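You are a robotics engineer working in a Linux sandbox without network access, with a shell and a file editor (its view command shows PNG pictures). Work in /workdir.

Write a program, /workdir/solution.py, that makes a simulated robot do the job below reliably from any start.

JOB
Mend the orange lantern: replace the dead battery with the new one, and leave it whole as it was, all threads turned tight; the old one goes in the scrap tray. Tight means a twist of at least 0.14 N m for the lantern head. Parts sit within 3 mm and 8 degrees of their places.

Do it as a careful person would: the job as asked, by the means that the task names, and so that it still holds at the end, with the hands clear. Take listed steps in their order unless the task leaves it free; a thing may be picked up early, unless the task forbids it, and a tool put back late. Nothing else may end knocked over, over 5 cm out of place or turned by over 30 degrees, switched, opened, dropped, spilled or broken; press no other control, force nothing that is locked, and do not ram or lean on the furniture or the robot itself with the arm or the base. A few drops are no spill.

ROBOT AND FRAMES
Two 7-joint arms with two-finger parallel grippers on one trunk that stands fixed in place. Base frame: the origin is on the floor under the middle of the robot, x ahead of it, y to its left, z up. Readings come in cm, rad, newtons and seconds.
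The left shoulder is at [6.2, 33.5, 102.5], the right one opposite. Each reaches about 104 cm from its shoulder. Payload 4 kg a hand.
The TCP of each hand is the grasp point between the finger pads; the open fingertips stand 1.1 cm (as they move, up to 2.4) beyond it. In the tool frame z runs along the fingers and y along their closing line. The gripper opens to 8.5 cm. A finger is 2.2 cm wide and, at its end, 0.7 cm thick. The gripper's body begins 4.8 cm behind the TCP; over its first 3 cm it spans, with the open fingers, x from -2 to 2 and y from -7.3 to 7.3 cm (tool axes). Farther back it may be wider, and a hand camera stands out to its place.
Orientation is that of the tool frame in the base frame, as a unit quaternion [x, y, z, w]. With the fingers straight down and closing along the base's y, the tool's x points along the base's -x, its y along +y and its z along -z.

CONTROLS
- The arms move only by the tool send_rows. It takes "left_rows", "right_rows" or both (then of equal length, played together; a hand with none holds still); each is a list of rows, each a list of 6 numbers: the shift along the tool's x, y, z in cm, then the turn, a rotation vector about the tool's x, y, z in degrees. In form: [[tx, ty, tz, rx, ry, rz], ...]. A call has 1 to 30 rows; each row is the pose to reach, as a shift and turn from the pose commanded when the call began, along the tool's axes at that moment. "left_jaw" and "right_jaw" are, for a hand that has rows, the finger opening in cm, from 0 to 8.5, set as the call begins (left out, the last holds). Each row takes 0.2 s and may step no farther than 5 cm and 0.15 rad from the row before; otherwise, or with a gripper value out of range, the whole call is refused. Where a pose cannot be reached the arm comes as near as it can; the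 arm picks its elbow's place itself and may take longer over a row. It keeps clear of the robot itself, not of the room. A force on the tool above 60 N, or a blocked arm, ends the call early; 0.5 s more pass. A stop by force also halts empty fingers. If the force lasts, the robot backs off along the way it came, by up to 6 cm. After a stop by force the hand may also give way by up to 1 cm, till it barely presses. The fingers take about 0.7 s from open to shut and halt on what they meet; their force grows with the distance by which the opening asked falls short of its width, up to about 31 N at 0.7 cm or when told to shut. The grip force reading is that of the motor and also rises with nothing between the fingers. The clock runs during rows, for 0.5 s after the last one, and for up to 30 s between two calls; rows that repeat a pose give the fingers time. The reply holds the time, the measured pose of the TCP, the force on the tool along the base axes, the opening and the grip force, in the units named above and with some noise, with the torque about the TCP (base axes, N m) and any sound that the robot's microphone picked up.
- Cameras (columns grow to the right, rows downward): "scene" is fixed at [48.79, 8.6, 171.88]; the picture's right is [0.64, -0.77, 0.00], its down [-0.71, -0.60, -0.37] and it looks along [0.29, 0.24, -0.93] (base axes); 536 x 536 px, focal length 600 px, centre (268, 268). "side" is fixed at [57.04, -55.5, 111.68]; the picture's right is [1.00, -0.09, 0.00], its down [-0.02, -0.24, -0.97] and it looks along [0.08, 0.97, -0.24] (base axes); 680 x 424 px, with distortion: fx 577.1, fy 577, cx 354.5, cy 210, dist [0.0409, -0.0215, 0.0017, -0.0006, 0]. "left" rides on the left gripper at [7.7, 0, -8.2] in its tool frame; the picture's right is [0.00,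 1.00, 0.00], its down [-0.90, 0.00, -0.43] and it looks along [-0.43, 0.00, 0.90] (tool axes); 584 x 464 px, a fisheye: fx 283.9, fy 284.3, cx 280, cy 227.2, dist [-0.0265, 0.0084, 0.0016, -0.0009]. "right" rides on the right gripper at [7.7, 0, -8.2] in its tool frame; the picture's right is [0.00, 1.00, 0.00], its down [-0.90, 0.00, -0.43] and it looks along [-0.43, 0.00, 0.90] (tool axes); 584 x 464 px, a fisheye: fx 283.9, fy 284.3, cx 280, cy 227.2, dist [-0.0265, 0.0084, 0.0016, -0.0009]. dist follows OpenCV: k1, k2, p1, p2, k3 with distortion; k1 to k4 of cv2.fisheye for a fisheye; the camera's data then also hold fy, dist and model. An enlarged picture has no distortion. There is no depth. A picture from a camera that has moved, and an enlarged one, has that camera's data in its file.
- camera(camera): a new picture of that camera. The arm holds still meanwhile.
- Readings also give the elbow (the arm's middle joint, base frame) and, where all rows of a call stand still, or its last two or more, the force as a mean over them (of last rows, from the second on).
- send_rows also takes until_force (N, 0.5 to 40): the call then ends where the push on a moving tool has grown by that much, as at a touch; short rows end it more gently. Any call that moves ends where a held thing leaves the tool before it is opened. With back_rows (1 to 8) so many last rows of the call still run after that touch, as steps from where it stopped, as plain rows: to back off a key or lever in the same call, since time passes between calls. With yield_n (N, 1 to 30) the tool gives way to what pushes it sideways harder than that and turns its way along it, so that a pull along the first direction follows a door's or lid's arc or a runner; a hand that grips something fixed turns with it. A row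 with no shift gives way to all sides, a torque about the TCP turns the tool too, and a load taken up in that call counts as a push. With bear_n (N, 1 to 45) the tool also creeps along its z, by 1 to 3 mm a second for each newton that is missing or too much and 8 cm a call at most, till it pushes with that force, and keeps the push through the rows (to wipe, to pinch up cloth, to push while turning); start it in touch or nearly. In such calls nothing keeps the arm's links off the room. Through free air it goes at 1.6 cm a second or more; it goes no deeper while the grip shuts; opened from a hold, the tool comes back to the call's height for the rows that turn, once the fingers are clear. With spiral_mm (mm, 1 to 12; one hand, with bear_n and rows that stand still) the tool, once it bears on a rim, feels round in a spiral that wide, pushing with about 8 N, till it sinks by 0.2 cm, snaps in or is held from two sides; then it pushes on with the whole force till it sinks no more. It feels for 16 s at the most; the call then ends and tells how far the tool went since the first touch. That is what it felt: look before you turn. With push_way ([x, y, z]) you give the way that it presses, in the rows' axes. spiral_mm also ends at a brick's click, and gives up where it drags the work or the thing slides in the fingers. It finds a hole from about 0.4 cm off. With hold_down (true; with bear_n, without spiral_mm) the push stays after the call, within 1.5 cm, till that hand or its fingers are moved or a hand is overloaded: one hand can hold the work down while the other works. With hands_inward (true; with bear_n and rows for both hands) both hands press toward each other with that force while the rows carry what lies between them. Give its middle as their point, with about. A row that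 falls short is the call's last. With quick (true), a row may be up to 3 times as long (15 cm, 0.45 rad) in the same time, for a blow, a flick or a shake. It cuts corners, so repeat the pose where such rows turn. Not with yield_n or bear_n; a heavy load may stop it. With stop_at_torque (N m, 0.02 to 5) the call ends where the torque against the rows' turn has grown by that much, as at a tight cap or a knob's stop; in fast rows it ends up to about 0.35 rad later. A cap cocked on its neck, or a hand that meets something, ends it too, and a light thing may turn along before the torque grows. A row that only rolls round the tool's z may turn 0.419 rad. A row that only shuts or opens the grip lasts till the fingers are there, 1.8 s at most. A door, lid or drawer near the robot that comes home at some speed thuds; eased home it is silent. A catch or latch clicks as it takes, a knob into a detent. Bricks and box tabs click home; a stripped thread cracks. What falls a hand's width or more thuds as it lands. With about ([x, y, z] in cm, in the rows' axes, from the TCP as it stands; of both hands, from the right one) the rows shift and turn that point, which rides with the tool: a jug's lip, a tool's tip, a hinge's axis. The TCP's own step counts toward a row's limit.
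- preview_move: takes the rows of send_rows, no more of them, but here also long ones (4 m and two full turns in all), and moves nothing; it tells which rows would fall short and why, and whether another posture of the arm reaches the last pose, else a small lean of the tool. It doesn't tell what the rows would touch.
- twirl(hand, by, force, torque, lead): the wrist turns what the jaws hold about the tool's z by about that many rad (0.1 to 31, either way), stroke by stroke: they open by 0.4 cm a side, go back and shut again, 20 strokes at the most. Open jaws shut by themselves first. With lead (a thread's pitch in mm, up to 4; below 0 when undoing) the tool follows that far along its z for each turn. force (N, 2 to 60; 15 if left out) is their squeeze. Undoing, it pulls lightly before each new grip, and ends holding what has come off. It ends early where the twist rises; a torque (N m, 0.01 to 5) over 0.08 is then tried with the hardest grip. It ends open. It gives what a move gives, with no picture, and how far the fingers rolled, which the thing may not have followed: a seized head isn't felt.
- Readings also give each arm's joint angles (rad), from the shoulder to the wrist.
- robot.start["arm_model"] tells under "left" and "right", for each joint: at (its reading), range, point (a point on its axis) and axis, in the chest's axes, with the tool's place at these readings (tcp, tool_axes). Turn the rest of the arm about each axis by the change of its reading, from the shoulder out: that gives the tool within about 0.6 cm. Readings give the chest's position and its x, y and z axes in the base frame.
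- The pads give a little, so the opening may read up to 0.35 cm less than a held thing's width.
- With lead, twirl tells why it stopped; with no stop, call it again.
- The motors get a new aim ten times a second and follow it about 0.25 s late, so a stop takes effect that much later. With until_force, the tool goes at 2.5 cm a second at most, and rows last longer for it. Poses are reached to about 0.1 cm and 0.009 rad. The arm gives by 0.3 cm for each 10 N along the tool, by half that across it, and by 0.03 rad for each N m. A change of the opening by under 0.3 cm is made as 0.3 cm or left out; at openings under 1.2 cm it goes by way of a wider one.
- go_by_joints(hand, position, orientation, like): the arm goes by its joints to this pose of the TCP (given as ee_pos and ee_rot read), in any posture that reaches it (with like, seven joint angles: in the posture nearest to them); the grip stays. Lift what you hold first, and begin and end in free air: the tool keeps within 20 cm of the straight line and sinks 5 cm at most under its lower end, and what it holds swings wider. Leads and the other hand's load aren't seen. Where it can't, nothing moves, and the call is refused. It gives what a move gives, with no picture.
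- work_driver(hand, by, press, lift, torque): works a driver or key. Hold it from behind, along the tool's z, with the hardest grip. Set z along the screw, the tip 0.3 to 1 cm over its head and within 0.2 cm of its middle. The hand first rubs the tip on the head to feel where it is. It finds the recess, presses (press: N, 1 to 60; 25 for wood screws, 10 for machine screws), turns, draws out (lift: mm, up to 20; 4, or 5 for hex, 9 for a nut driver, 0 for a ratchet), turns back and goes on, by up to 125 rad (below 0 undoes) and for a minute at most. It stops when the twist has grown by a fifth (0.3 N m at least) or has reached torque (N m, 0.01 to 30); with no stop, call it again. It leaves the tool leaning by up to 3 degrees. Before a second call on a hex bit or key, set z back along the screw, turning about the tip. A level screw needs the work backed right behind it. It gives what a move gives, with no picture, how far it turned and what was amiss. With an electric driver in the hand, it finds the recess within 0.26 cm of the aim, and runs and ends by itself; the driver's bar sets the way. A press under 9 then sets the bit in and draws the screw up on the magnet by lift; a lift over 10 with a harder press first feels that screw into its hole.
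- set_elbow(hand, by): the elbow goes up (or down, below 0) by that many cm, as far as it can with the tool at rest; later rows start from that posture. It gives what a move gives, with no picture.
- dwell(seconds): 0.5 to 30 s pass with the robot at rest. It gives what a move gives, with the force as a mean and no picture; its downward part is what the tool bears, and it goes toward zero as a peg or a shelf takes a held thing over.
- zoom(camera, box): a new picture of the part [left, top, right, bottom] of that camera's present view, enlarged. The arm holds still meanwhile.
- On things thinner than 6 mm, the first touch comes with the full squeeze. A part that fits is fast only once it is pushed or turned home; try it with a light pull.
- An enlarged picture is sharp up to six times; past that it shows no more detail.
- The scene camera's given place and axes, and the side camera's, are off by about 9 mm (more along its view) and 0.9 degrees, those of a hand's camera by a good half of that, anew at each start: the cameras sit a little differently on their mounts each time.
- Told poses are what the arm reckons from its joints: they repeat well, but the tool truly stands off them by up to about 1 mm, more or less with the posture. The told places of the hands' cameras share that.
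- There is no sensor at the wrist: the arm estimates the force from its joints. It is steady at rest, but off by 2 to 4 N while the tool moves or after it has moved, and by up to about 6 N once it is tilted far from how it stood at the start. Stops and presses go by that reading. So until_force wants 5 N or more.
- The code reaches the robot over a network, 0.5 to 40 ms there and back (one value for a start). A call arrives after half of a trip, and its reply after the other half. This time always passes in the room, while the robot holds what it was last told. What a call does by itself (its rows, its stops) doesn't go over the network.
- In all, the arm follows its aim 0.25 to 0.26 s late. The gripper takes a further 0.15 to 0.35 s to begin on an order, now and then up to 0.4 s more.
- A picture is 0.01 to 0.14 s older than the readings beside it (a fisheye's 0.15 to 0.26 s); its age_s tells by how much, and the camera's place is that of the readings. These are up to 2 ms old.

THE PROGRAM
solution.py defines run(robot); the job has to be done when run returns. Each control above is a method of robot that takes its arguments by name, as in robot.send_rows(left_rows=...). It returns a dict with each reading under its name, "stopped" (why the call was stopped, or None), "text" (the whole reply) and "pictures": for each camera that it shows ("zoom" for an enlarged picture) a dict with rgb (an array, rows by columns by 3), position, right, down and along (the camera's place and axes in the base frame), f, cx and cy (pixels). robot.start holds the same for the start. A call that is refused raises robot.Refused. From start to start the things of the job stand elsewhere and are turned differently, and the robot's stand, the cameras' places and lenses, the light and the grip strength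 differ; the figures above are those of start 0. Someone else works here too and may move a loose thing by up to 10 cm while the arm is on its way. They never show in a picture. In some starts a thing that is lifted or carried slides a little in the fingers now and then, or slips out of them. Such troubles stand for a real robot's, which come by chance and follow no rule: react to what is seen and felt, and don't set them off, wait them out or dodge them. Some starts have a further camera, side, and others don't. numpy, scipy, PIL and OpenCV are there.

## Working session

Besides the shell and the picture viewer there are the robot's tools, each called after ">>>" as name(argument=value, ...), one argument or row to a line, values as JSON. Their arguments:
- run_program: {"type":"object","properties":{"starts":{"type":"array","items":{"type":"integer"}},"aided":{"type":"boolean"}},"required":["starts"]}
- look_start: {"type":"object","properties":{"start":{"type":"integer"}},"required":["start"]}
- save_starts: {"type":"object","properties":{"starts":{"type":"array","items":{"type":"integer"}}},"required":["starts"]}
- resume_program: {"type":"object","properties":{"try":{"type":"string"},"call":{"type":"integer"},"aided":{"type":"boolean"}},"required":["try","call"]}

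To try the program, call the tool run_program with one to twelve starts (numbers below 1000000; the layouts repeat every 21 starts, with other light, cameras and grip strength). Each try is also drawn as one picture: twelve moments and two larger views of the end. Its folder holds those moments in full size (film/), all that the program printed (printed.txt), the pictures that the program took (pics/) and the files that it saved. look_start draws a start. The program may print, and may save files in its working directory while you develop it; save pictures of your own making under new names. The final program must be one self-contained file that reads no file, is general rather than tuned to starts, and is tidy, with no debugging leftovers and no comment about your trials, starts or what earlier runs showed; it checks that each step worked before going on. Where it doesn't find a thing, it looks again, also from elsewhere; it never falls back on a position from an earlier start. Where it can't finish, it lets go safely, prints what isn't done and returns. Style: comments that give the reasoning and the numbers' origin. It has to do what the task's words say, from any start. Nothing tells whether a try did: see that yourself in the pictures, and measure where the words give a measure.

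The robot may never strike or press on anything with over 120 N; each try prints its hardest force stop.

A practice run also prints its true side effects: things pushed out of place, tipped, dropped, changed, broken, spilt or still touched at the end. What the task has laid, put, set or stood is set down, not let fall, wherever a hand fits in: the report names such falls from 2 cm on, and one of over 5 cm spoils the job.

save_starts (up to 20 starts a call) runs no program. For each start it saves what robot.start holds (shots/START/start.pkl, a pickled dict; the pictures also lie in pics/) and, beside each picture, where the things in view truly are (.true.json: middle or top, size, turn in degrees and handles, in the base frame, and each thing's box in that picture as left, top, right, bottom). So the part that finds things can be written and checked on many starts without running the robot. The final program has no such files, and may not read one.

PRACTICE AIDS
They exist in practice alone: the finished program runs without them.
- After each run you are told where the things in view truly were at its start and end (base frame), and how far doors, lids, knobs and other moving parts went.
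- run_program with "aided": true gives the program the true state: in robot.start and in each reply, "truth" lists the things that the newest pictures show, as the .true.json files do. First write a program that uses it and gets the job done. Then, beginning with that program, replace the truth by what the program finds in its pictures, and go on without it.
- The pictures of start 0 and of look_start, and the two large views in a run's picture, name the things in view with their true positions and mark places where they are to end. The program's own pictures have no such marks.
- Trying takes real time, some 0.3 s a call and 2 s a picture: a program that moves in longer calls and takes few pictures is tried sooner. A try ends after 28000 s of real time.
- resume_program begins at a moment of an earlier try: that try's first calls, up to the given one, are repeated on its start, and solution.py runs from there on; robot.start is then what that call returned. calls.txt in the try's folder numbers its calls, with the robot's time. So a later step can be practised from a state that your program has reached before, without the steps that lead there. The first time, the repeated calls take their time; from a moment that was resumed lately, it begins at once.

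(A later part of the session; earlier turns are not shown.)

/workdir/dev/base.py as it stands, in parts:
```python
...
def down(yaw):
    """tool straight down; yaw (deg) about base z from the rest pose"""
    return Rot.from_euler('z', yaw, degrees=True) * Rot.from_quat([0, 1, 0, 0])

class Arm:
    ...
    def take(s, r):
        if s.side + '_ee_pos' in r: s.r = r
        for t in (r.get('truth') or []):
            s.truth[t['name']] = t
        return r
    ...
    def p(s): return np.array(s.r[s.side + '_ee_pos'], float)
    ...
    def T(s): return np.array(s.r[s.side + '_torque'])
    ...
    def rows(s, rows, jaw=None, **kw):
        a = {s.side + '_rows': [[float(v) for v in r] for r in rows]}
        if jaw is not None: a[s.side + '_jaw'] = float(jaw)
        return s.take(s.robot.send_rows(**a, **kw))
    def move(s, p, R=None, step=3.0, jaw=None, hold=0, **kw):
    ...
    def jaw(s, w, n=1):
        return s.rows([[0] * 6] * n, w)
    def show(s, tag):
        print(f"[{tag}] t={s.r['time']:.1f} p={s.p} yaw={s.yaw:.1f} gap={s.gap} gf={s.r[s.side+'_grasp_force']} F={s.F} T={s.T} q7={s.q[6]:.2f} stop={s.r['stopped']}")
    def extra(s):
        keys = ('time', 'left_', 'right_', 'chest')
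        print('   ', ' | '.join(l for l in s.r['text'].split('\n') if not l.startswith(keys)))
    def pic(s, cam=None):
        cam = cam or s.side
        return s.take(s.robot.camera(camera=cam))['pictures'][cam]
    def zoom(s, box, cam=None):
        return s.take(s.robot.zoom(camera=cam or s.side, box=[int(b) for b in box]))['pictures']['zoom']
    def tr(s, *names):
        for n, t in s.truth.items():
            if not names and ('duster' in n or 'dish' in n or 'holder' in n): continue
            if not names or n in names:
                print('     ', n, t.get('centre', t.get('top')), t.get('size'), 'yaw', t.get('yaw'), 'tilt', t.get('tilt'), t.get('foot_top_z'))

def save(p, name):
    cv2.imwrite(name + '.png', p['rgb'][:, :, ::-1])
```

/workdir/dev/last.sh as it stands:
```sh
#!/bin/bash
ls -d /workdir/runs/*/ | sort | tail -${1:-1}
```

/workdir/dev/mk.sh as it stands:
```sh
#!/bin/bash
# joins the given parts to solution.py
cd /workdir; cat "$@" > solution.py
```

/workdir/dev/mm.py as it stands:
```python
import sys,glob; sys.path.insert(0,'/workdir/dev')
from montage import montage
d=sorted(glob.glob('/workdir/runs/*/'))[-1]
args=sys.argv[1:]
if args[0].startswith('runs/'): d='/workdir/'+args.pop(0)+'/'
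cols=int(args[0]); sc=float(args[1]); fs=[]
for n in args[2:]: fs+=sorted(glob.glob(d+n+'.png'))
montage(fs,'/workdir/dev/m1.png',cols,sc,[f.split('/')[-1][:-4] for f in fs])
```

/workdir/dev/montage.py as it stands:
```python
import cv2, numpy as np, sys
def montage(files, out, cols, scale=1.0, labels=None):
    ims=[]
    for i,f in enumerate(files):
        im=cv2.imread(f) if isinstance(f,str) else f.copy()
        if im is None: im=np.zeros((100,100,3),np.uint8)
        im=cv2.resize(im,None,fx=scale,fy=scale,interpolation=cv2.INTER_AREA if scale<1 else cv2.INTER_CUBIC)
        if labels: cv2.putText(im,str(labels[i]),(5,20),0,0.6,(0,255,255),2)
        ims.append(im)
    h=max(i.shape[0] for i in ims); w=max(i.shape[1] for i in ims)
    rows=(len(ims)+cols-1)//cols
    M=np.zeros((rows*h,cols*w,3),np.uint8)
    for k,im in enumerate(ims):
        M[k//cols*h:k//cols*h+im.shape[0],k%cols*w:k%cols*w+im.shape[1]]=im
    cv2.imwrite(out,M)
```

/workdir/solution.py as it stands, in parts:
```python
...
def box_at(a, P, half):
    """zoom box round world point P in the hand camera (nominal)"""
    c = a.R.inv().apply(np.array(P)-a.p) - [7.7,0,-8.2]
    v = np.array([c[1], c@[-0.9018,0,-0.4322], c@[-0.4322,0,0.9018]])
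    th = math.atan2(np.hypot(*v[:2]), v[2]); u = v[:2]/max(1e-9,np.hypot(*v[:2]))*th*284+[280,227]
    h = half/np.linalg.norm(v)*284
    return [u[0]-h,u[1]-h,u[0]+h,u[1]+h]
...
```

View /workdir/dev/m1.png

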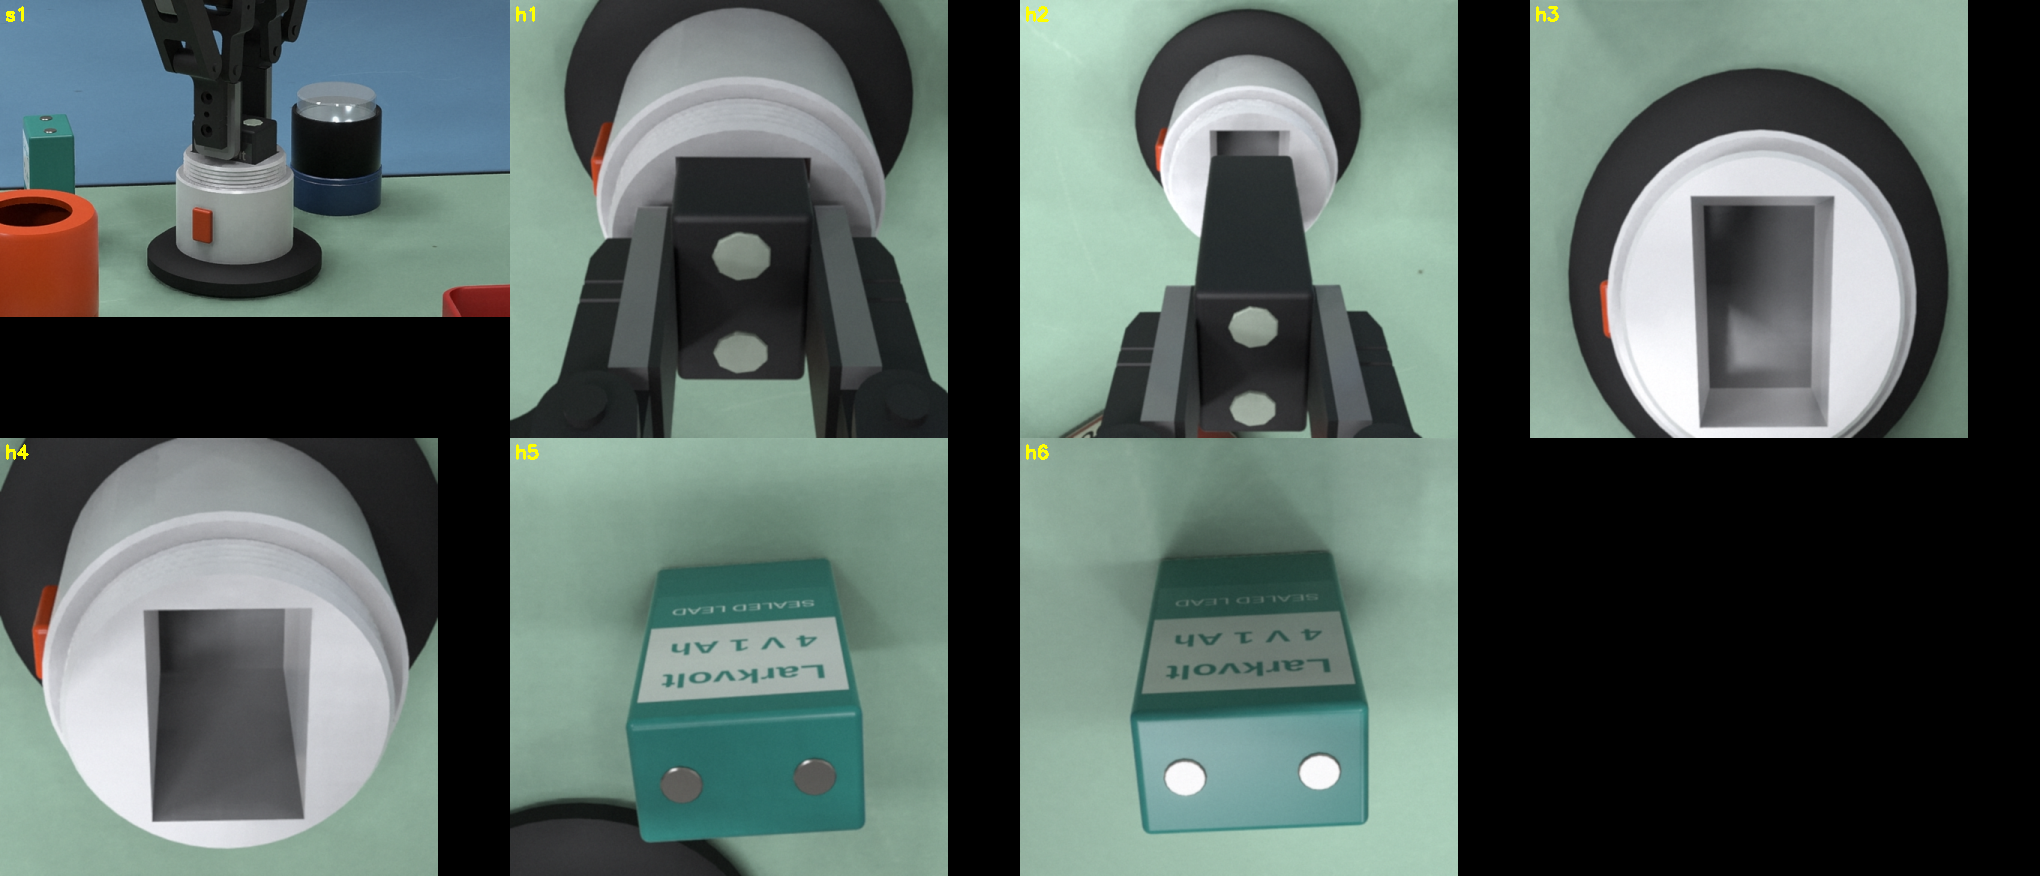

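```bash
cd /workdir; tail -1 $(dev/last.sh)calls.txt; python3 - <<'E'
s=open('/workdir/dev/e1.py').read()
open('/workdir/dev/base.py','a').write(s[:s.index('def run')])
E
cat > dev/e1.py <<'E'

def run(robot):
    a = Arm(robot, 'left')
    S=('lantern body','new battery')
    a.move([59.9,41.2,85],down(-86), jaw=4)
    a.move([59.9,41.2,81.25],down(-86)); a.jaw(0); a.show('grip')
    a.move([59.9,41.2,88]); a.move([68.6,37.5,88],down(-38))
    a.move([68.6,37.5,87.3],down(-38), step=0.3); a.show('over')
    save(a.zoom(box_at(a,[68.6,37.5,80],3.5)),'h1'); a.tr(*S)
    a.move([68.6,37.5,82], step=0.2, until_force=6); a.show('in')
    save(a.zoom(box_at(a,[68.6,37.5,80],3.5)),'h2'); a.tr(*S)
    if a.p[2]>83:
        a.rows([[0]*6]*3, bear_n=10, spiral_mm=3); a.show('spiral'); a.extra()
        save(a.zoom(box_at(a,[68.6,37.5,80],3.5)),'h3'); a.tr(*S)
    else:
        a.jaw(4); a.move(a.p+[0,0,8]); a.move([75,46.1,90],down(0),jaw=6.5); a.move([75,46.1,76.5]); a.jaw(0); a.show('cap')
        a.move([75,46.1,92],step=1)
        a.move([75,20,100],down(0),step=1) if 0 else None
        save(a.zoom([330,150,430,240],'side'), 's1')
E
dev/mk.sh dev/base.py dev/e1.py
```

```text
90 240.6 s zoom
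```

>>> resume_program(
  try="runs/007_start0",
  call=90,
  aided=true,
)

```text
start 0: the program ran to its end; ended at 268 s after 16 calls; force stops 0; side effects: hl contacts is still touched; hl reflector is still touched; picture: runs/008_start0/film.png
truly, at the start (base frame, cm): lantern body middle [68.7, 36.7, 76.9], turned -90.0 degrees; new battery middle [59.9, 41.2, 77.1], turned -86.0 degrees; reflector cup middle [68.7, 36.7, 83.3], turned -90.0 degrees; thick lens middle [68.7, 36.7, 85.0], turned -90.0 degrees; lantern head middle [68.7, 36.7, 82.5], turned -90.0 degrees; scrap tray inside top [81.2, 21.0, 74.4], turned -90.0 degrees; duster middle [63.8, 8.0, 75.6], its own corners [[55.3, 17.1, 74.6], [53.4, -1.1, 74.5], [74.4, -1.0, 74.5], [74.6, 17.1, 74.5]], 54% lying open; rag dish middle [64.0, 8.0, 75.1], turned -90.0 degrees
truly, at the end (base frame, cm): lantern body middle [68.6, 37.5, 76.9], turned -38.0 degrees; new battery middle [68.6, 37.5, 78.3], turned -38.0 degrees; contact cap middle [75.1, 46.1, 90.6], turned -38.0 degrees; light puck middle [75.1, 46.2, 92.3], turned -38.0 degrees; reflector cup middle [75.1, 46.2, 93.0], turned -38.0 degrees; thick lens middle [75.1, 46.2, 94.7], turned -38.0 degrees; lantern head middle [58.7, 26.5, 77.6], turned 89.0 degrees; dead battery middle [79.8, 22.0, 77.5], turned -37.0 degrees; scrap tray inside top [81.2, 21.0, 74.4], turned -90.0 degrees; scrap tray middle [81.2, 21.0, 75.5], turned -90.0 degrees; lantern leaflet middle [101.7, 21.4, 87.3], turned -88.0 degrees; duster middle [63.8, 8.0, 75.6], its own corners [[55.3, 17.1, 74.6], [53.4, -1.1, 74.5], [74.4, -1.0, 74.5], [74.6, 17.1, 74.5]], 54% lying open; rag dish middle [64.0, 8.0, 75.1], turned -90.0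 degrees
[grip] t=245.8 p=[59.92 41.21 81.26] yaw=-85.9 gap=2.2 gf=30.7 F=[-1.1  0.1  0.8] T=[ 0.06 -0.14  0.06] q7=-0.70 stop=None
[over] t=249.9 p=[68.61 37.51 87.28] yaw=-38.0 gap=2.2 gf=30.7 F=[-1.6 -0.3 -0.1] T=[ 0.04 -0.28  0.08] q7=-1.84 stop=None
      lantern body [68.6, 37.5, 76.9] [8.4, 8.4, 5.8] yaw -38.0 tilt 0 [74.0, 79.8]
      new battery [68.6, 37.5, 83.1] [3.5, 2.2, 6.2] yaw -38.0 tilt 0 [80.0, 86.2]
[in] t=256.1 p=[68.63 37.46 82.45] yaw=-38.0 gap=2.2 gf=31.1 F=[-0.3  0.1  2. ] T=[-0.06  0.12  0.15] q7=-1.81 stop=stopped in row 27 (left hand): the force on the tool changed by as much as was asked; the commanded pose now lies on the row's line, as far along as the tool got
      lantern body [68.6, 37.5, 76.9] [8.4, 8.4, 5.8] yaw -38.0 tilt 0 [74.0, 79.8]
      new battery [68.6, 37.5, 78.3] [3.5, 2.2, 6.2] yaw -38.0 tilt 0 [75.2, 81.4]
[cap] t=263.8 p=[74.98 46.1  76.5 ] yaw=0.0 gap=4.76 gf=31.0 F=[-0.8  0.   0.8] T=[-0.07 -0.06  0.06] q7=-2.62 stop=None
```

```bash
cd /workdir; python3 dev/mm.py 4 0.75 h1 h2 h3 s1
```

```text
(no output)
```

View /workdir/dev/m1.png

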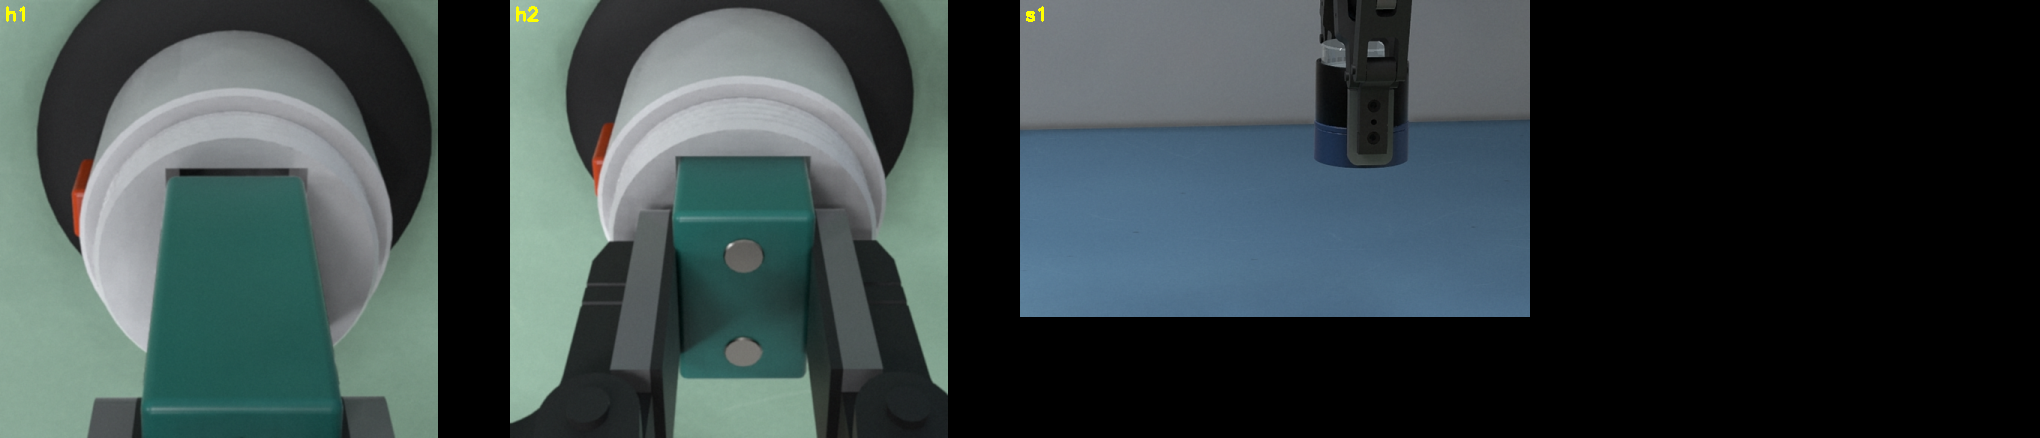

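```bash
cd /workdir; tail -1 $(dev/last.sh)calls.txt; cat > dev/e1.py <<'E'

def run(robot):
    a = Arm(robot, 'left'); b=Arm(robot,'right')
    a.move([50,25,112],down(0),step=2)
    Rb=Rot.from_matrix(np.array([[0,0,-1],[-1,0,0],[0,1,0]],float).T)
    Rb=Rot.from_euler('x',15,degrees=True)*Rb
    b.take(robot.go_by_joints(hand='right',position=[50,5,95],orientation=list(Rb.as_quat()))); b.show('r')
    save(b.pic(),'r0')
    save(b.zoom(box_at(b,[50,25,109.7],3.5)),'r1')
    a.take(b.r)
    a.move([68.6,37.5,92],step=2); a.move([68.6,37.5,84.3],step=1); a.show('over')
    a.move([68.6,37.5,81.8],step=0.2,until_force=6); a.show('in'); a.pic('side'); a.tr('contact cap')
    a.jaw(6.5); a.move(a.p+[0,0,10]); a.move([58.7,26.5,92],jaw=8.5); a.move([58.7,26.5,78.7]); a.jaw(0); a.move(a.p+[0,0,14])
    a.move([50,25,114.5],step=2); b.take(a.r)
    save(b.zoom(box_at(b,[50,25,110.2],4)),'r2')
    a.move([68.6,37.5,93],step=2); a.move([68.6,37.5,91],step=1); a.show('over')
    a.move([68.6,37.5,83],step=0.3,until_force=6); a.show('on'); a.pic('side'); a.tr('lantern head','lantern body')
E
dev/mk.sh dev/base.py dev/e1.py
```

```text
106 267.6 s zoom
```

>>> resume_program(
  try="runs/008_start0",
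  call=106,
  aided=true,
)

```text
start 0: the program crashed; ended at 272 s after 2 calls; force stops 0; side effects: hl contacts is still touched; hl reflector is still touched; picture: runs/009_start0/film.png
truly, at the start (base frame, cm): lantern body middle [68.7, 36.7, 76.9], turned -90.0 degrees; new battery middle [59.9, 41.2, 77.1], turned -86.0 degrees; reflector cup middle [68.7, 36.7, 83.3], turned -90.0 degrees; thick lens middle [68.7, 36.7, 85.0], turned -90.0 degrees; lantern head middle [68.7, 36.7, 82.5], turned -90.0 degrees; scrap tray inside top [81.2, 21.0, 74.4], turned -90.0 degrees; duster middle [63.8, 8.0, 75.6], its own corners [[55.3, 17.1, 74.6], [53.4, -1.1, 74.5], [74.4, -1.0, 74.5], [74.6, 17.1, 74.5]], 54% lying open; rag dish middle [64.0, 8.0, 75.1], turned -90.0 degrees
truly, at the end (base frame, cm): lantern body middle [68.6, 37.5, 76.9], turned -38.0 degrees; new battery middle [68.6, 37.5, 78.3], turned -38.0 degrees; contact cap middle [50.0, 25.1, 110.7], turned -38.0 degrees; light puck middle [50.0, 25.2, 112.3], turned -38.0 degrees; reflector cup middle [50.0, 25.2, 113.0], turned -38.0 degrees; thick lens middle [50.0, 25.2, 114.8], turned -38.0 degrees; lantern head middle [58.7, 26.5, 77.6], turned 89.0 degrees; dead battery middle [79.8, 22.0, 77.5], turned -37.0 degrees; scrap tray inside top [81.2, 21.0, 74.4], turned -90.0 degrees; duster middle [63.8, 8.0, 75.6], its own corners [[55.3, 17.1, 74.6], [53.4, -1.1, 74.5], [74.4, -1.0, 74.5], [74.6, 17.1, 74.5]], 54% lying open; rag dish middle [64.0, 8.0, 75.1], turned -90.0 degrees
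Traceback (most recent call last):
  File "solution.py", line 82, in run
    b.take(robot.go_by_joints(hand='right',position=[50,5,95],orientation=list(Rb.as_quat()))); b.show('r')
           ~~~~~~~~~~~~~~~~~~^^^^^^^^^^^^^^^^^^^^^^^^^^^^^^^^^^^^^^^^^^^^^^^^^^^^^^^^^^^^^^^^
Refused: it found no way there; nothing moved
```

```bash
cd /workdir; python3 dev/mm.py 4 0.9 r0 r1 r2
```

```text
Traceback (most recent call last):
  File "/workdir/dev/mm.py", line 8, in <module>
    montage(fs,'/workdir/dev/m1.png',cols,sc,[f.split('/')[-1][:-4] for f in fs])
    ~~~~~~~^^^^^^^^^^^^^^^^^^^^^^^^^^^^^^^^^^^^^^^^^^^^^^^^^^^^^^^^^^^^^^^^^^^^^^
  File "/workdir/dev/montage.py", line 10, in montage
    h=max(i.shape[0] for i in ims); w=max(i.shape[1] for i in ims)
ValueError: max() iterable argument is empty
```

View /workdir/dev/m1.png

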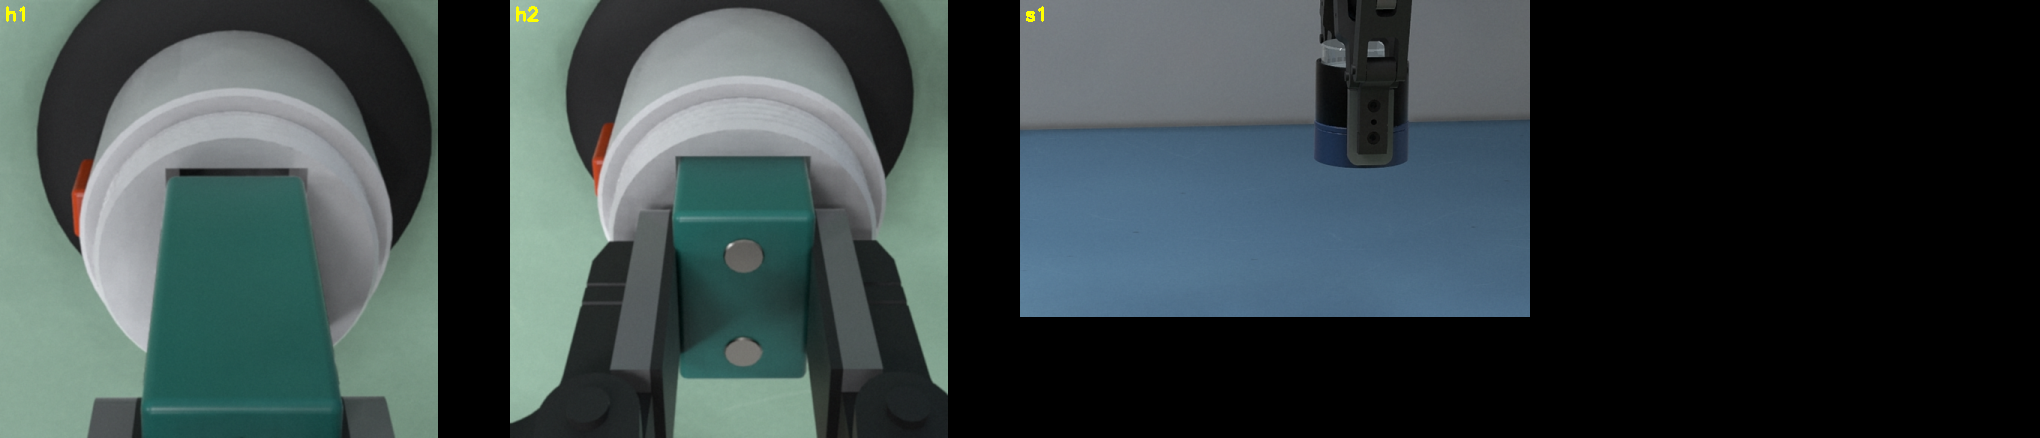

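```bash
cd /workdir; python3 - <<'E'
s=open('/workdir/dev/e1.py').read()
a=s.index('    a.move([50,25,112]'); b=s.index('    save(b.pic()')
s=s[:a]+'''    a.move([50,25,122],down(0),step=2)
    b.move([50,3,103],Rot.from_euler('x',110,degrees=True)*down(0)); b.show('r')
'''+s[b:]
s=s.replace('109.7','119.7').replace('114.5','124.5').replace('110.2','120.2')
open('/workdir/dev/e1.py','w').write(s)
E
dev/mk.sh dev/base.py dev/e1.py
```

```text
(no output)
```

>>> resume_program(
  try="runs/008_start0",
  call=106,
  aided=true,
)

```text
start 0: the program ran to its end; ended at 311 s after 20 calls; force stops 0; side effects: hl head is still touched; picture: runs/010_start0/film.png
truly, at the start (base frame, cm): lantern body middle [68.7, 36.7, 76.9], turned -90.0 degrees; new battery middle [59.9, 41.2, 77.1], turned -86.0 degrees; reflector cup middle [68.7, 36.7, 83.3], turned -90.0 degrees; thick lens middle [68.7, 36.7, 85.0], turned -90.0 degrees; lantern head middle [68.7, 36.7, 82.5], turned -90.0 degrees; scrap tray inside top [81.2, 21.0, 74.4], turned -90.0 degrees; duster middle [63.8, 8.0, 75.6], its own corners [[55.3, 17.1, 74.6], [53.4, -1.1, 74.5], [74.4, -1.0, 74.5], [74.6, 17.1, 74.5]], 54% lying open; rag dish middle [64.0, 8.0, 75.1], turned -90.0 degrees
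truly, at the end (base frame, cm): lantern body middle [68.7, 37.5, 76.9], turned -38.0 degrees; new battery middle [68.7, 37.5, 78.3], turned -38.0 degrees; contact cap middle [68.6, 37.5, 80.9], turned -38.0 degrees; light puck middle [68.6, 37.5, 82.6], turned -38.0 degrees; reflector cup middle [68.6, 37.5, 83.3], turned -38.0 degrees; thick lens middle [68.6, 37.6, 85.0], turned -38.0 degrees; lantern head middle [68.7, 37.5, 83.1], turned 89.0 degrees; dead battery middle [79.8, 22.0, 77.5], turned -37.0 degrees; scrap tray inside top [81.2, 21.0, 74.4], turned -90.0 degrees; scrap tray middle [81.2, 21.0, 75.5], turned -90.0 degrees; duster middle [63.8, 8.0, 75.6], its own corners [[55.3, 17.1, 74.6], [53.4, -1.1, 74.5], [74.4, -1.0, 74.5], [74.6, 17.1, 74.5]], 54% lying open; rag dish middle [64.0, 8.0, 75.1], turned -90.0 degrees; lantern leaflet middle [101.7, 21.4, 87.3], turned -88.0 degrees
[r] t=276.9 p=[ 50.01   3.06 102.97] yaw=0.3 gap=8.52 gf=0.0 F=[-2.  -4.5 -2.9] T=[ 0.17  0.22 -1.22] q7=3.06 stop=None
[over] t=283.5 p=[68.59 37.42 84.26] yaw=0.0 gap=4.76 gf=30.6 F=[-1.7  0.9  2.2] T=[-0.13 -0.29  0.05] q7=-2.60 stop=None
[in] t=287.0 p=[68.56 37.49 82.3 ] yaw=0.0 gap=4.76 gf=31.2 F=[-0.4  0.3  2.4] T=[-0.07 -0.13  0.12] q7=-2.59 stop=stopped in row 13 (left hand): the force on the tool changed by as much as was asked; the commanded pose now lies on the row's line, as far along as the tool got
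      contact cap [68.6, 37.5, 80.9] [4.8, 4.8, 2.3] yaw -38.0 tilt 0 [79.8, 82.1]
[over] t=305.8 p=[68.52 37.46 91.06] yaw=0.1 gap=5.68 gf=30.0 F=[-0.3  0.5  1.4] T=[-0.17  0.07  0.1 ] q7=-2.75 stop=None
[on] t=311.3 p=[68.66 37.48 84.12] yaw=0.1 gap=5.68 gf=30.6 F=[-1.6 -1.2  3.1] T=[ 0.11 -0.11  0.06] q7=-2.72 stop=stopped in row 25 (left hand): the force on the tool changed by as much as was asked; the commanded pose now lies on the row's line, as far along as the tool got
      lantern body [68.7, 37.5, 76.9] [8.4, 8.4, 5.8] yaw -38.0 tilt 0 [74.0, 79.8]
      lantern head [68.7, 37.5, 83.1] [5.7, 5.7, 7.2] yaw 89.0 tilt 0 [79.4, 86.7]
```

```bash
cd /workdir; rm dev/m1.png; python3 dev/mm.py 4 0.9 r0 r1 r2
```

```text
(no output)
```

View /workdir/dev/m1.png

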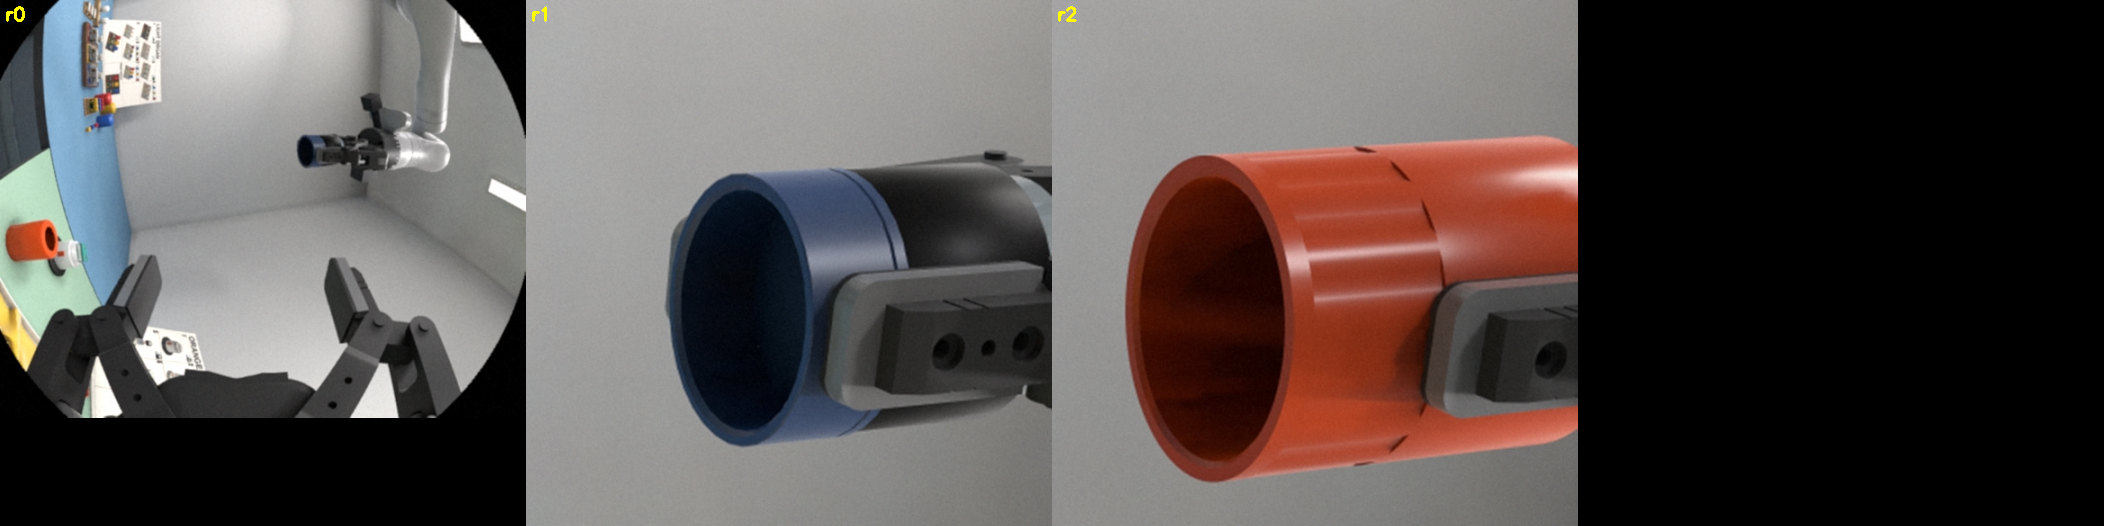

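```bash
cd /workdir; tail -1 $(dev/last.sh)calls.txt; cat > dev/e1.py <<'E'

def run(robot):
    a = Arm(robot, 'left')
    def look(tag):
        ex=[l for l in a.r['text'].split('\n') if not l.startswith(('time','left_','right_','chest','left joints'))]
        s=f"{tag} t={a.r['time']:.0f} p={a.p} yaw={a.yaw:.1f} F={a.F} Tz={a.T[2]} {ex}"
        a.pic('side'); h,b=a.truth['lantern head'],a.truth['lantern body']
        print(s,'| head',h['centre'],h['yaw'],h['tilt'],'body',b['centre'],b['yaw'])
    for s in range(4):
        a.rows([[0]*6]*4, bear_n=12); look('bear')
        done=False
        for k in range(3):
            r=a.rows([[0,0,0,0,0,5*(i+1)] for i in range(20)], bear_n=12, stop_at_torque=0.3); look('turn')
            if r['stopped']: done=True; break
        if done: break
        a.jaw(7); a.rows([[0,0,0,0,0,-20*(i+1)] for i in range(15)]); a.move([68.7,37.5,a.p[2]],down(0)); a.jaw(0)
    a.take(robot.dwell(seconds=1)); look('dwell')
E
dev/mk.sh dev/base.py dev/e1.py
```

```text
126 311.4 s camera
```

>>> resume_program(
  try="runs/010_start0",
  call=126,
  aided=true,
)

```text
start 0: the program ran to its end; ended at 420 s after 50 calls; force stops 0; side effects: hl head is still touched; picture: runs/011_start0/film.png
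truly, at the start (base frame, cm): lantern body middle [68.7, 36.7, 76.9], turned -90.0 degrees; new battery middle [59.9, 41.2, 77.1], turned -86.0 degrees; reflector cup middle [68.7, 36.7, 83.3], turned -90.0 degrees; thick lens middle [68.7, 36.7, 85.0], turned -90.0 degrees; lantern head middle [68.7, 36.7, 82.5], turned -90.0 degrees; scrap tray inside top [81.2, 21.0, 74.4], turned -90.0 degrees; duster middle [63.8, 8.0, 75.6], its own corners [[55.3, 17.1, 74.6], [53.4, -1.1, 74.5], [74.4, -1.0, 74.5], [74.6, 17.1, 74.5]], 54% lying open; rag dish middle [64.0, 8.0, 75.1], turned -90.0 degrees
truly, at the end (base frame, cm): lantern body middle [68.8, 37.5, 76.9], turned -40.0 degrees; new battery middle [68.8, 37.5, 78.3], turned -40.0 degrees; contact cap middle [68.7, 37.6, 81.0], turned -40.0 degrees; light puck middle [68.7, 37.6, 82.6], turned -40.0 degrees; reflector cup middle [68.7, 37.6, 83.3], turned -40.0 degrees; thick lens middle [68.7, 37.6, 85.1], turned -40.0 degrees; lantern head middle [68.7, 37.5, 82.7], turned -160.0 degrees; dead battery middle [79.8, 22.0, 77.5], turned -37.0 degrees; scrap tray inside top [81.2, 21.0, 74.4], turned -90.0 degrees; scrap tray middle [81.2, 21.0, 75.5], turned -90.0 degrees; duster middle [63.8, 8.0, 75.6], its own corners [[55.3, 17.1, 74.6], [53.4, -1.1, 74.5], [74.4, -1.0, 74.5], [74.6, 17.1, 74.5]], 54% lying open; rag dish middle [64.0, 8.0, 75.1], turned -90.0 degrees; lantern leaflet middle [101.7, 21.4, 87.3], turned -88.0 degrees
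bear t=313 p=[68.66 37.46 84.12] yaw=0.1 F=[-4.6 -1.6 11.5] Tz=0.07 [] | head [68.7, 37.5, 83.1] 89.0 0 body [68.7, 37.5, 76.9] -38.0
turn t=317 p=[68.7  37.46 84.06] yaw=-100.0 F=[-4.2 -0.8 10.4] Tz=0.1 [] | head [68.7, 37.5, 83.0] -11.0 0 body [68.7, 37.5, 76.9] -38.0
turn t=322 p=[68.73 37.48 83.98] yaw=160.1 F=[-3.4  0.  10.4] Tz=0.0 [] | head [68.7, 37.5, 82.9] -111.0 0 body [68.7, 37.5, 76.9] -38.0
turn t=326 p=[68.74 37.48 83.89] yaw=59.8 F=[-3.3 -0.2  9.8] Tz=-0.02 [] | head [68.8, 37.5, 82.9] 149.0 0 body [68.8, 37.5, 76.9] -39.0
bear t=337 p=[68.7  37.52 83.23] yaw=-0.0 F=[-1.4 -1.9 11.5] Tz=-0.08 [] | head [68.8, 37.5, 82.9] 149.0 0 body [68.8, 37.5, 76.9] -39.0
turn t=342 p=[68.79 37.58 83.16] yaw=-100.0 F=[-1.2 -2.8 11.7] Tz=-0.08 [] | head [68.8, 37.5, 82.8] 49.0 0 body [68.8, 37.5, 76.9] -39.0
turn t=348 p=[68.84 37.5  83.15] yaw=160.0 F=[ 0.  -1.3 11.6] Tz=0.0 [] | head [68.8, 37.5, 82.8] -51.0 0 body [68.8, 37.6, 76.9] -39.0
turn t=353 p=[68.77 37.48 83.11] yaw=59.7 F=[-2.5 -1.7 11.1] Tz=-0.03 [] | head [68.8, 37.6, 82.7] -151.0 0 body [68.8, 37.6, 76.9] -39.0
bear t=363 p=[68.68 37.57 82.43] yaw=-0.5 F=[-3.6  0.8 11.6] Tz=-0.04 [] | head [68.8, 37.6, 82.7] -141.0 0 body [68.8, 37.6, 76.9] -39.0
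turn t=368 p=[68.76 37.6  82.44] yaw=-100.1 F=[ 0.9  1.2 12.6] Tz=-0.15 [] | head [68.7, 37.5, 82.7] 119.0 0 body [68.8, 37.5, 76.9] -39.0
turn t=375 p=[68.85 37.45 82.35] yaw=159.5 F=[-0.5  0.  11.2] Tz=-0.05 [] | head [68.8, 37.5, 82.6] 19.0 0 body [68.8, 37.5, 76.9] -40.0
turn t=381 p=[68.73 37.4  82.3 ] yaw=59.6 F=[-4.6 -2.8 11.9] Tz=0.02 [] | head [68.8, 37.5, 82.6] -81.0 0 body [68.8, 37.5, 76.9] -40.0
bear t=391 p=[68.77 37.49 82.24] yaw=-0.1 F=[-3.3  0.1 12.6] Tz=-0.11 [] | head [68.8, 37.5, 82.7] -152.0 0 body [68.8, 37.5, 76.9] -40.0
turn t=397 p=[68.83 37.58 82.15] yaw=-99.7 F=[-1.8  1.1 12.9] Tz=-0.03 [] | head [68.8, 37.5, 82.7] 108.0 0 body [68.8, 37.5, 76.9] -40.0
turn t=401 p=[68.89 37.47 82.11] yaw=160.3 F=[-1.2  0.2 12.1] Tz=-0.14 [] | head [68.8, 37.5, 82.6] 8.0 0 body [68.8, 37.5, 76.9] -40.0
turn t=409 p=[68.77 37.44 82.07] yaw=60.3 F=[-3.3 -0.4 11.2] Tz=0.0 [] | head [68.8, 37.6, 82.6] -92.0 0 body [68.8, 37.5, 76.9] -40.0
dwell t=420 p=[68.81 37.52 82.08] yaw=0.1 F=[ 4.3  0.8 11.1] Tz=-0.09 [] | head [68.7, 37.5, 82.7] -160.0 0 body [68.8, 37.5, 76.9] -40.0
```

```bash
cd /workdir; head -8 $(dev/last.sh)printed.txt
```

```text
bear t=313 p=[68.66 37.46 84.12] yaw=0.1 F=[-4.6 -1.6 11.5] Tz=0.07 [] | head [68.7, 37.5, 83.1] 89.0 0 body [68.7, 37.5, 76.9] -38.0
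turn t=317 p=[68.7  37.46 84.06] yaw=-100.0 F=[-4.2 -0.8 10.4] Tz=0.1 [] | head [68.7, 37.5, 83.0] -11.0 0 body [68.7, 37.5, 76.9] -38.0
turn t=322 p=[68.73 37.48 83.98] yaw=160.1 F=[-3.4  0.  10.4] Tz=0.0 [] | head [68.7, 37.5, 82.9] -111.0 0 body [68.7, 37.5, 76.9] -38.0
turn t=326 p=[68.74 37.48 83.89] yaw=59.8 F=[-3.3 -0.2  9.8] Tz=-0.02 [] | head [68.8, 37.5, 82.9] 149.0 0 body [68.8, 37.5, 76.9] -39.0
bear t=337 p=[68.7  37.52 83.23] yaw=-0.0 F=[-1.4 -1.9 11.5] Tz=-0.08 [] | head [68.8, 37.5, 82.9] 149.0 0 body [68.8, 37.5, 76.9] -39.0
turn t=342 p=[68.79 37.58 83.16] yaw=-100.0 F=[-1.2 -2.8 11.7] Tz=-0.08 [] | head [68.8, 37.5, 82.8] 49.0 0 body [68.8, 37.5, 76.9] -39.0
turn t=348 p=[68.84 37.5  83.15] yaw=160.0 F=[ 0.  -1.3 11.6] Tz=0.0 [] | head [68.8, 37.5, 82.8] -51.0 0 body [68.8, 37.6, 76.9] -39.0
turn t=353 p=[68.77 37.48 83.11] yaw=59.7 F=[-2.5 -1.7 11.1] Tz=-0.03 [] | head [68.8, 37.6, 82.7] -151.0 0 body [68.8, 37.6, 76.9] -39.0
```

```bash
cd /workdir; cat > dev/e1.py <<'E'

def run(robot):
    a = Arm(robot, 'left')
    def look(tag):
        ex=[l[:90] for l in a.r['text'].split('\n') if not l.startswith(('time','left_','right_','chest','left joints'))]
        s=f"{tag} t={a.r['time']:.0f} p={a.p} yaw={a.yaw:.1f} F={a.F} Tz={a.T[2]} {ex}"
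        a.pic('side'); h,b=a.truth['lantern head'],a.truth['lantern body']
        print(s,'| head',h['centre'][2],h['yaw'],'body',b['yaw'])
    for s in range(4):
        a.rows([[0]*6]*4, bear_n=12)
        if s<3:
            r=a.rows([[0,0,0,0,0,10*(i+1)] for i in range(30)], bear_n=12, stop_at_torque=0.3); look('turn')
            z=a.p[2]
            a.rows([[0,0,-0.35,0,0,0]]); look('unload')
            a.jaw(7.5); a.rows([[0,0,0,0,0,-20*(i+1)] for i in range(15)]); a.move([68.7,37.5,z],down(0)); a.jaw(0)
        else:
            r=a.rows([[0,0,0,0,0,10*(i+1)] for i in range(12)], bear_n=12, stop_at_torque=0.3); look('turn')
            for k in range(14):
                r=a.rows([[0,0,0,0,0,3*(i+1)] for i in range(5)]+[[0,0,0,0,0,15]]*3); look('step')
E
dev/mk.sh dev/base.py dev/e1.py
```

```text
(no output)
```

>>> resume_program(
  try="runs/010_start0",
  call=126,
  aided=true,
)

```text
start 0: the program ran to its end; ended at 416 s after 58 calls; force stops 0; side effects: hl head is still touched; picture: runs/012_start0/film.png
truly, at the start (base frame, cm): lantern body middle [68.7, 36.7, 76.9], turned -90.0 degrees; new battery middle [59.9, 41.2, 77.1], turned -86.0 degrees; reflector cup middle [68.7, 36.7, 83.3], turned -90.0 degrees; thick lens middle [68.7, 36.7, 85.0], turned -90.0 degrees; lantern head middle [68.7, 36.7, 82.5], turned -90.0 degrees; scrap tray inside top [81.2, 21.0, 74.4], turned -90.0 degrees; duster middle [63.8, 8.0, 75.6], its own corners [[55.3, 17.1, 74.6], [53.4, -1.1, 74.5], [74.4, -1.0, 74.5], [74.6, 17.1, 74.5]], 54% lying open; rag dish middle [64.0, 8.0, 75.1], turned -90.0 degrees
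truly, at the end (base frame, cm): lantern body middle [68.9, 37.6, 76.9], turned -107.0 degrees; reflector cup middle [68.9, 37.7, 83.3], turned -107.0 degrees; thick lens middle [69.0, 37.7, 85.0], turned -107.0 degrees; lantern head middle [68.9, 37.6, 82.5], turned 19.0 degrees; dead battery middle [79.8, 22.0, 77.5], turned -37.0 degrees; scrap tray inside top [81.2, 21.0, 74.4], turned -90.0 degrees; scrap tray middle [81.2, 21.0, 75.5], turned -90.0 degrees; duster middle [63.8, 8.0, 75.6], its own corners [[55.3, 17.1, 74.6], [53.4, -1.1, 74.5], [74.4, -1.0, 74.5], [74.6, 17.1, 74.5]], 54% lying open; rag dish middle [64.0, 8.0, 75.1], turned -90.0 degrees; lantern leaflet middle [101.7, 21.4, 87.3], turned -88.0 degrees
turn t=321 p=[68.72 37.44 83.92] yaw=60.2 F=[-4.6 -0.4 11.3] Tz=0.04 [] | head 82.9 149.0 body -38.0
unload t=322 p=[68.72 37.44 83.92] yaw=60.0 F=[-2.4 -0.6  6.2] Tz=0.02 [] | head 82.9 149.0 body -38.0
turn t=346 p=[68.76 37.4  83.71] yaw=60.0 F=[-2.8  0.  11. ] Tz=0.05 [] | head 82.7 -151.0 body -39.0
unload t=347 p=[68.77 37.4  83.71] yaw=59.8 F=[-1.3  0.   6.9] Tz=0.02 [] | head 82.7 -151.0 body -39.0
turn t=370 p=[68.81 37.48 83.56] yaw=138.9 F=[-0.1 -0.9  1.6] Tz=0.03 ['stopped in row 23 (left hand): the torque grew by the amount asked; the commanded pose is '] | head 82.6 -12.0 body -39.0
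unload t=370 p=[68.77 37.5  83.6 ] yaw=138.9 F=[-1.  -0.4 -3.1] Tz=0.03 [] | head 82.7 -12.0 body -39.0
turn t=385 p=[68.78 37.52 83.56] yaw=-119.9 F=[-2.7 -0.7 11.5] Tz=0.11 [] | head 82.5 -132.0 body -39.0
step t=388 p=[68.78 37.52 83.55] yaw=-135.2 F=[-4.  -1.1 11.8] Tz=-0.01 [] | head 82.5 -147.0 body -39.0
step t=390 p=[68.78 37.52 83.54] yaw=-149.9 F=[-4.  -0.4 11.8] Tz=-0.01 [] | head 82.5 -161.0 body -39.0
step t=392 p=[68.81 37.53 83.53] yaw=-165.1 F=[-3.9  0.1  9.9] Tz=-0.07 [] | head 82.5 -177.0 body -39.0
step t=394 p=[68.81 37.53 83.52] yaw=180.0 F=[-1.2  0.3  9.7] Tz=0.07 [] | head 82.5 168.0 body -39.0
step t=396 p=[68.81 37.53 83.51] yaw=165.1 F=[-2.8  0.5  9.8] Tz=0.03 [] | head 82.5 153.0 body -39.0
step t=398 p=[68.81 37.5  83.5 ] yaw=150.0 F=[-2.8  0.2 10.3] Tz=0.06 [] | head 82.5 138.0 body -39.0
step t=401 p=[68.82 37.5  83.49] yaw=134.9 F=[-2.7  0.7 10. ] Tz=-0.05 [] | head 82.5 123.0 body -39.0
step t=403 p=[68.82 37.51 83.48] yaw=120.1 F=[-2.  -0.7 10. ] Tz=-0.08 [] | head 82.5 108.0 body -39.0
step t=405 p=[68.82 37.51 83.47] yaw=105.3 F=[-1.5 -0.4 10.6] Tz=0.08 [] | head 82.5 94.0 body -40.0
step t=407 p=[68.83 37.45 83.48] yaw=90.4 F=[-1.2 -0.9  9.9] Tz=0.25 [] | head 82.5 79.0 body -48.0
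step t=409 p=[68.76 37.48 83.47] yaw=75.5 F=[-2.7 -0.1 11.3] Tz=0.21 [] | head 82.5 64.0 body -63.0
step t=412 p=[68.86 37.6  83.42] yaw=60.5 F=[-2.4  0.2 11.3] Tz=0.2 [] | head 82.5 49.0 body -77.0
step t=414 p=[68.81 37.5  83.43] yaw=45.3 F=[-2.7 -0.7 11. ] Tz=0.16 [] | head 82.5 34.0 body -92.0
step t=416 p=[68.87 37.6  83.41] yaw=30.1 F=[-1.8  0.2  8.7] Tz=0.17 [] | head 82.5 19.0 body -107.0
```

```bash
cd /workdir; tail -1 $(dev/last.sh)calls.txt; cat > dev/e1.py <<'E'

def run(robot):
    a = Arm(robot, 'left')
    def look(tag):
        ex=[l[:90] for l in a.r['text'].split('\n') if not l.startswith(('time','left_','right_','chest','left joints'))]
        s=f"{tag} z={a.p[2]} yaw={a.yaw:.1f} F={a.F} Tz={a.T[2]} {ex}"
        a.pic('side'); h,b=a.truth['lantern head'],a.truth['lantern body']
        print(s,'| rel',(h['yaw']-b['yaw'])%360,'body',b['yaw'])
    a.rows([[0,0,-0.6,0,0,0]]); a.jaw(7.5); a.move([68.9,37.6,83.5],down(100)); a.move([68.9,37.6,83.5],down(-100)); a.move([68.9,37.6,83.5],down(-20)); a.jaw(0)
    for n in (20,27,35,45):
        a.rows([[0]*6]*8, bear_n=n); look('bear%d'%n)
        for k in range(3):
            r=a.rows([[0,0,0,0,0,2*(i+1)] for i in range(4)]+[[0,0,0,0,0,8]]*4); look('step')
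E
dev/mk.sh dev/base.py dev/e1.py
```

```text
184 415.9 s camera
```

>>> resume_program(
  try="runs/012_start0",
  call=184,
  aided=true,
)

```text
start 0: the program ran to its end; ended at 464 s after 38 calls; force stops 0; side effects: hl head is still touched; picture: runs/013_start0/film.png
truly, at the start (base frame, cm): lantern body middle [68.7, 36.7, 76.9], turned -90.0 degrees; new battery middle [59.9, 41.2, 77.1], turned -86.0 degrees; reflector cup middle [68.7, 36.7, 83.3], turned -90.0 degrees; thick lens middle [68.7, 36.7, 85.0], turned -90.0 degrees; lantern head middle [68.7, 36.7, 82.5], turned -90.0 degrees; scrap tray inside top [81.2, 21.0, 74.4], turned -90.0 degrees; duster middle [63.8, 8.0, 75.6], its own corners [[55.3, 17.1, 74.6], [53.4, -1.1, 74.5], [74.4, -1.0, 74.5], [74.6, 17.1, 74.5]], 54% lying open; rag dish middle [64.0, 8.0, 75.1], turned -90.0 degrees
truly, at the end (base frame, cm): lantern body middle [69.6, 37.8, 76.9], turned -176.0 degrees; reflector cup middle [69.7, 37.7, 83.3], turned -176.0 degrees; thick lens middle [69.7, 37.7, 85.0], turned -176.0 degrees; lantern head middle [69.6, 37.8, 82.5], turned -50.0 degrees; dead battery middle [79.8, 22.0, 77.5], turned -37.0 degrees; scrap tray inside top [81.2, 21.0, 74.4], turned -90.0 degrees; scrap tray middle [81.2, 21.0, 75.5], turned -90.0 degrees; duster middle [63.8, 8.0, 75.6], its own corners [[55.3, 17.1, 74.6], [53.4, -1.1, 74.5], [74.4, -1.0, 74.5], [74.6, 17.1, 74.5]], 54% lying open; rag dish middle [64.0, 8.0, 75.1], turned -90.0 degrees; lantern leaflet middle [101.7, 21.4, 87.3], turned -88.0 degrees
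bear20 z=83.5 yaw=-20.1 F=[-7.1 -2.4 19.8] Tz=-0.02 [] | rel 127.0 body -108.0
step z=83.17 yaw=-27.5 F=[-3.  -2.1 16.7] Tz=0.32 [] | rel 127.0 body -111.0
step z=83.17 yaw=-35.7 F=[-2.4 -3.7 15.8] Tz=0.32 [] | rel 127.0 body -119.0
step z=83.15 yaw=-43.6 F=[-1.6 -1.1 15.1] Tz=0.34 [] | rel 127.0 body -127.0
bear27 z=83.14 yaw=-43.9 F=[-5.2 -1.3 28.1] Tz=0.19 [] | rel 127.0 body -127.0
step z=83.09 yaw=-51.3 F=[-6.3 -3.7 28.4] Tz=0.6 [] | rel 127.0 body -130.0
step z=83.08 yaw=-59.3 F=[-4.4 -0.3 27.3] Tz=0.58 [] | rel 127.0 body -138.0
step z=83.11 yaw=-66.9 F=[-4.4 -0.2 26.5] Tz=0.58 [] | rel 127.0 body -146.0
bear35 z=83.1 yaw=-67.4 F=[-5.7 -1.  34.9] Tz=0.31 [] | rel 127.0 body -146.0
step z=83.04 yaw=-74.6 F=[-4.8  0.  33.6] Tz=0.6 [] | rel 127.0 body -151.0
step z=82.98 yaw=-83.2 F=[-4.6  2.3 32.7] Tz=0.34 [] | rel 127.0 body -155.0
step z=82.96 yaw=-91.1 F=[-1.2  2.8 31.9] Tz=0.43 [] | rel 127.0 body -159.0
bear45 z=82.87 yaw=-91.5 F=[-5.7  2.8 45.7] Tz=0.25 [] | rel 126.0 body -159.0
step z=82.68 yaw=-98.6 F=[-3.8  3.  42.9] Tz=0.76 [] | rel 127.0 body -161.0
step z=82.66 yaw=-106.7 F=[ 0.7  3.1 40. ] Tz=0.78 [] | rel 127.0 body -169.0
step z=82.67 yaw=-114.7 F=[ 3.3  1.2 39.5] Tz=0.74 [] | rel 126.0 body -176.0
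```

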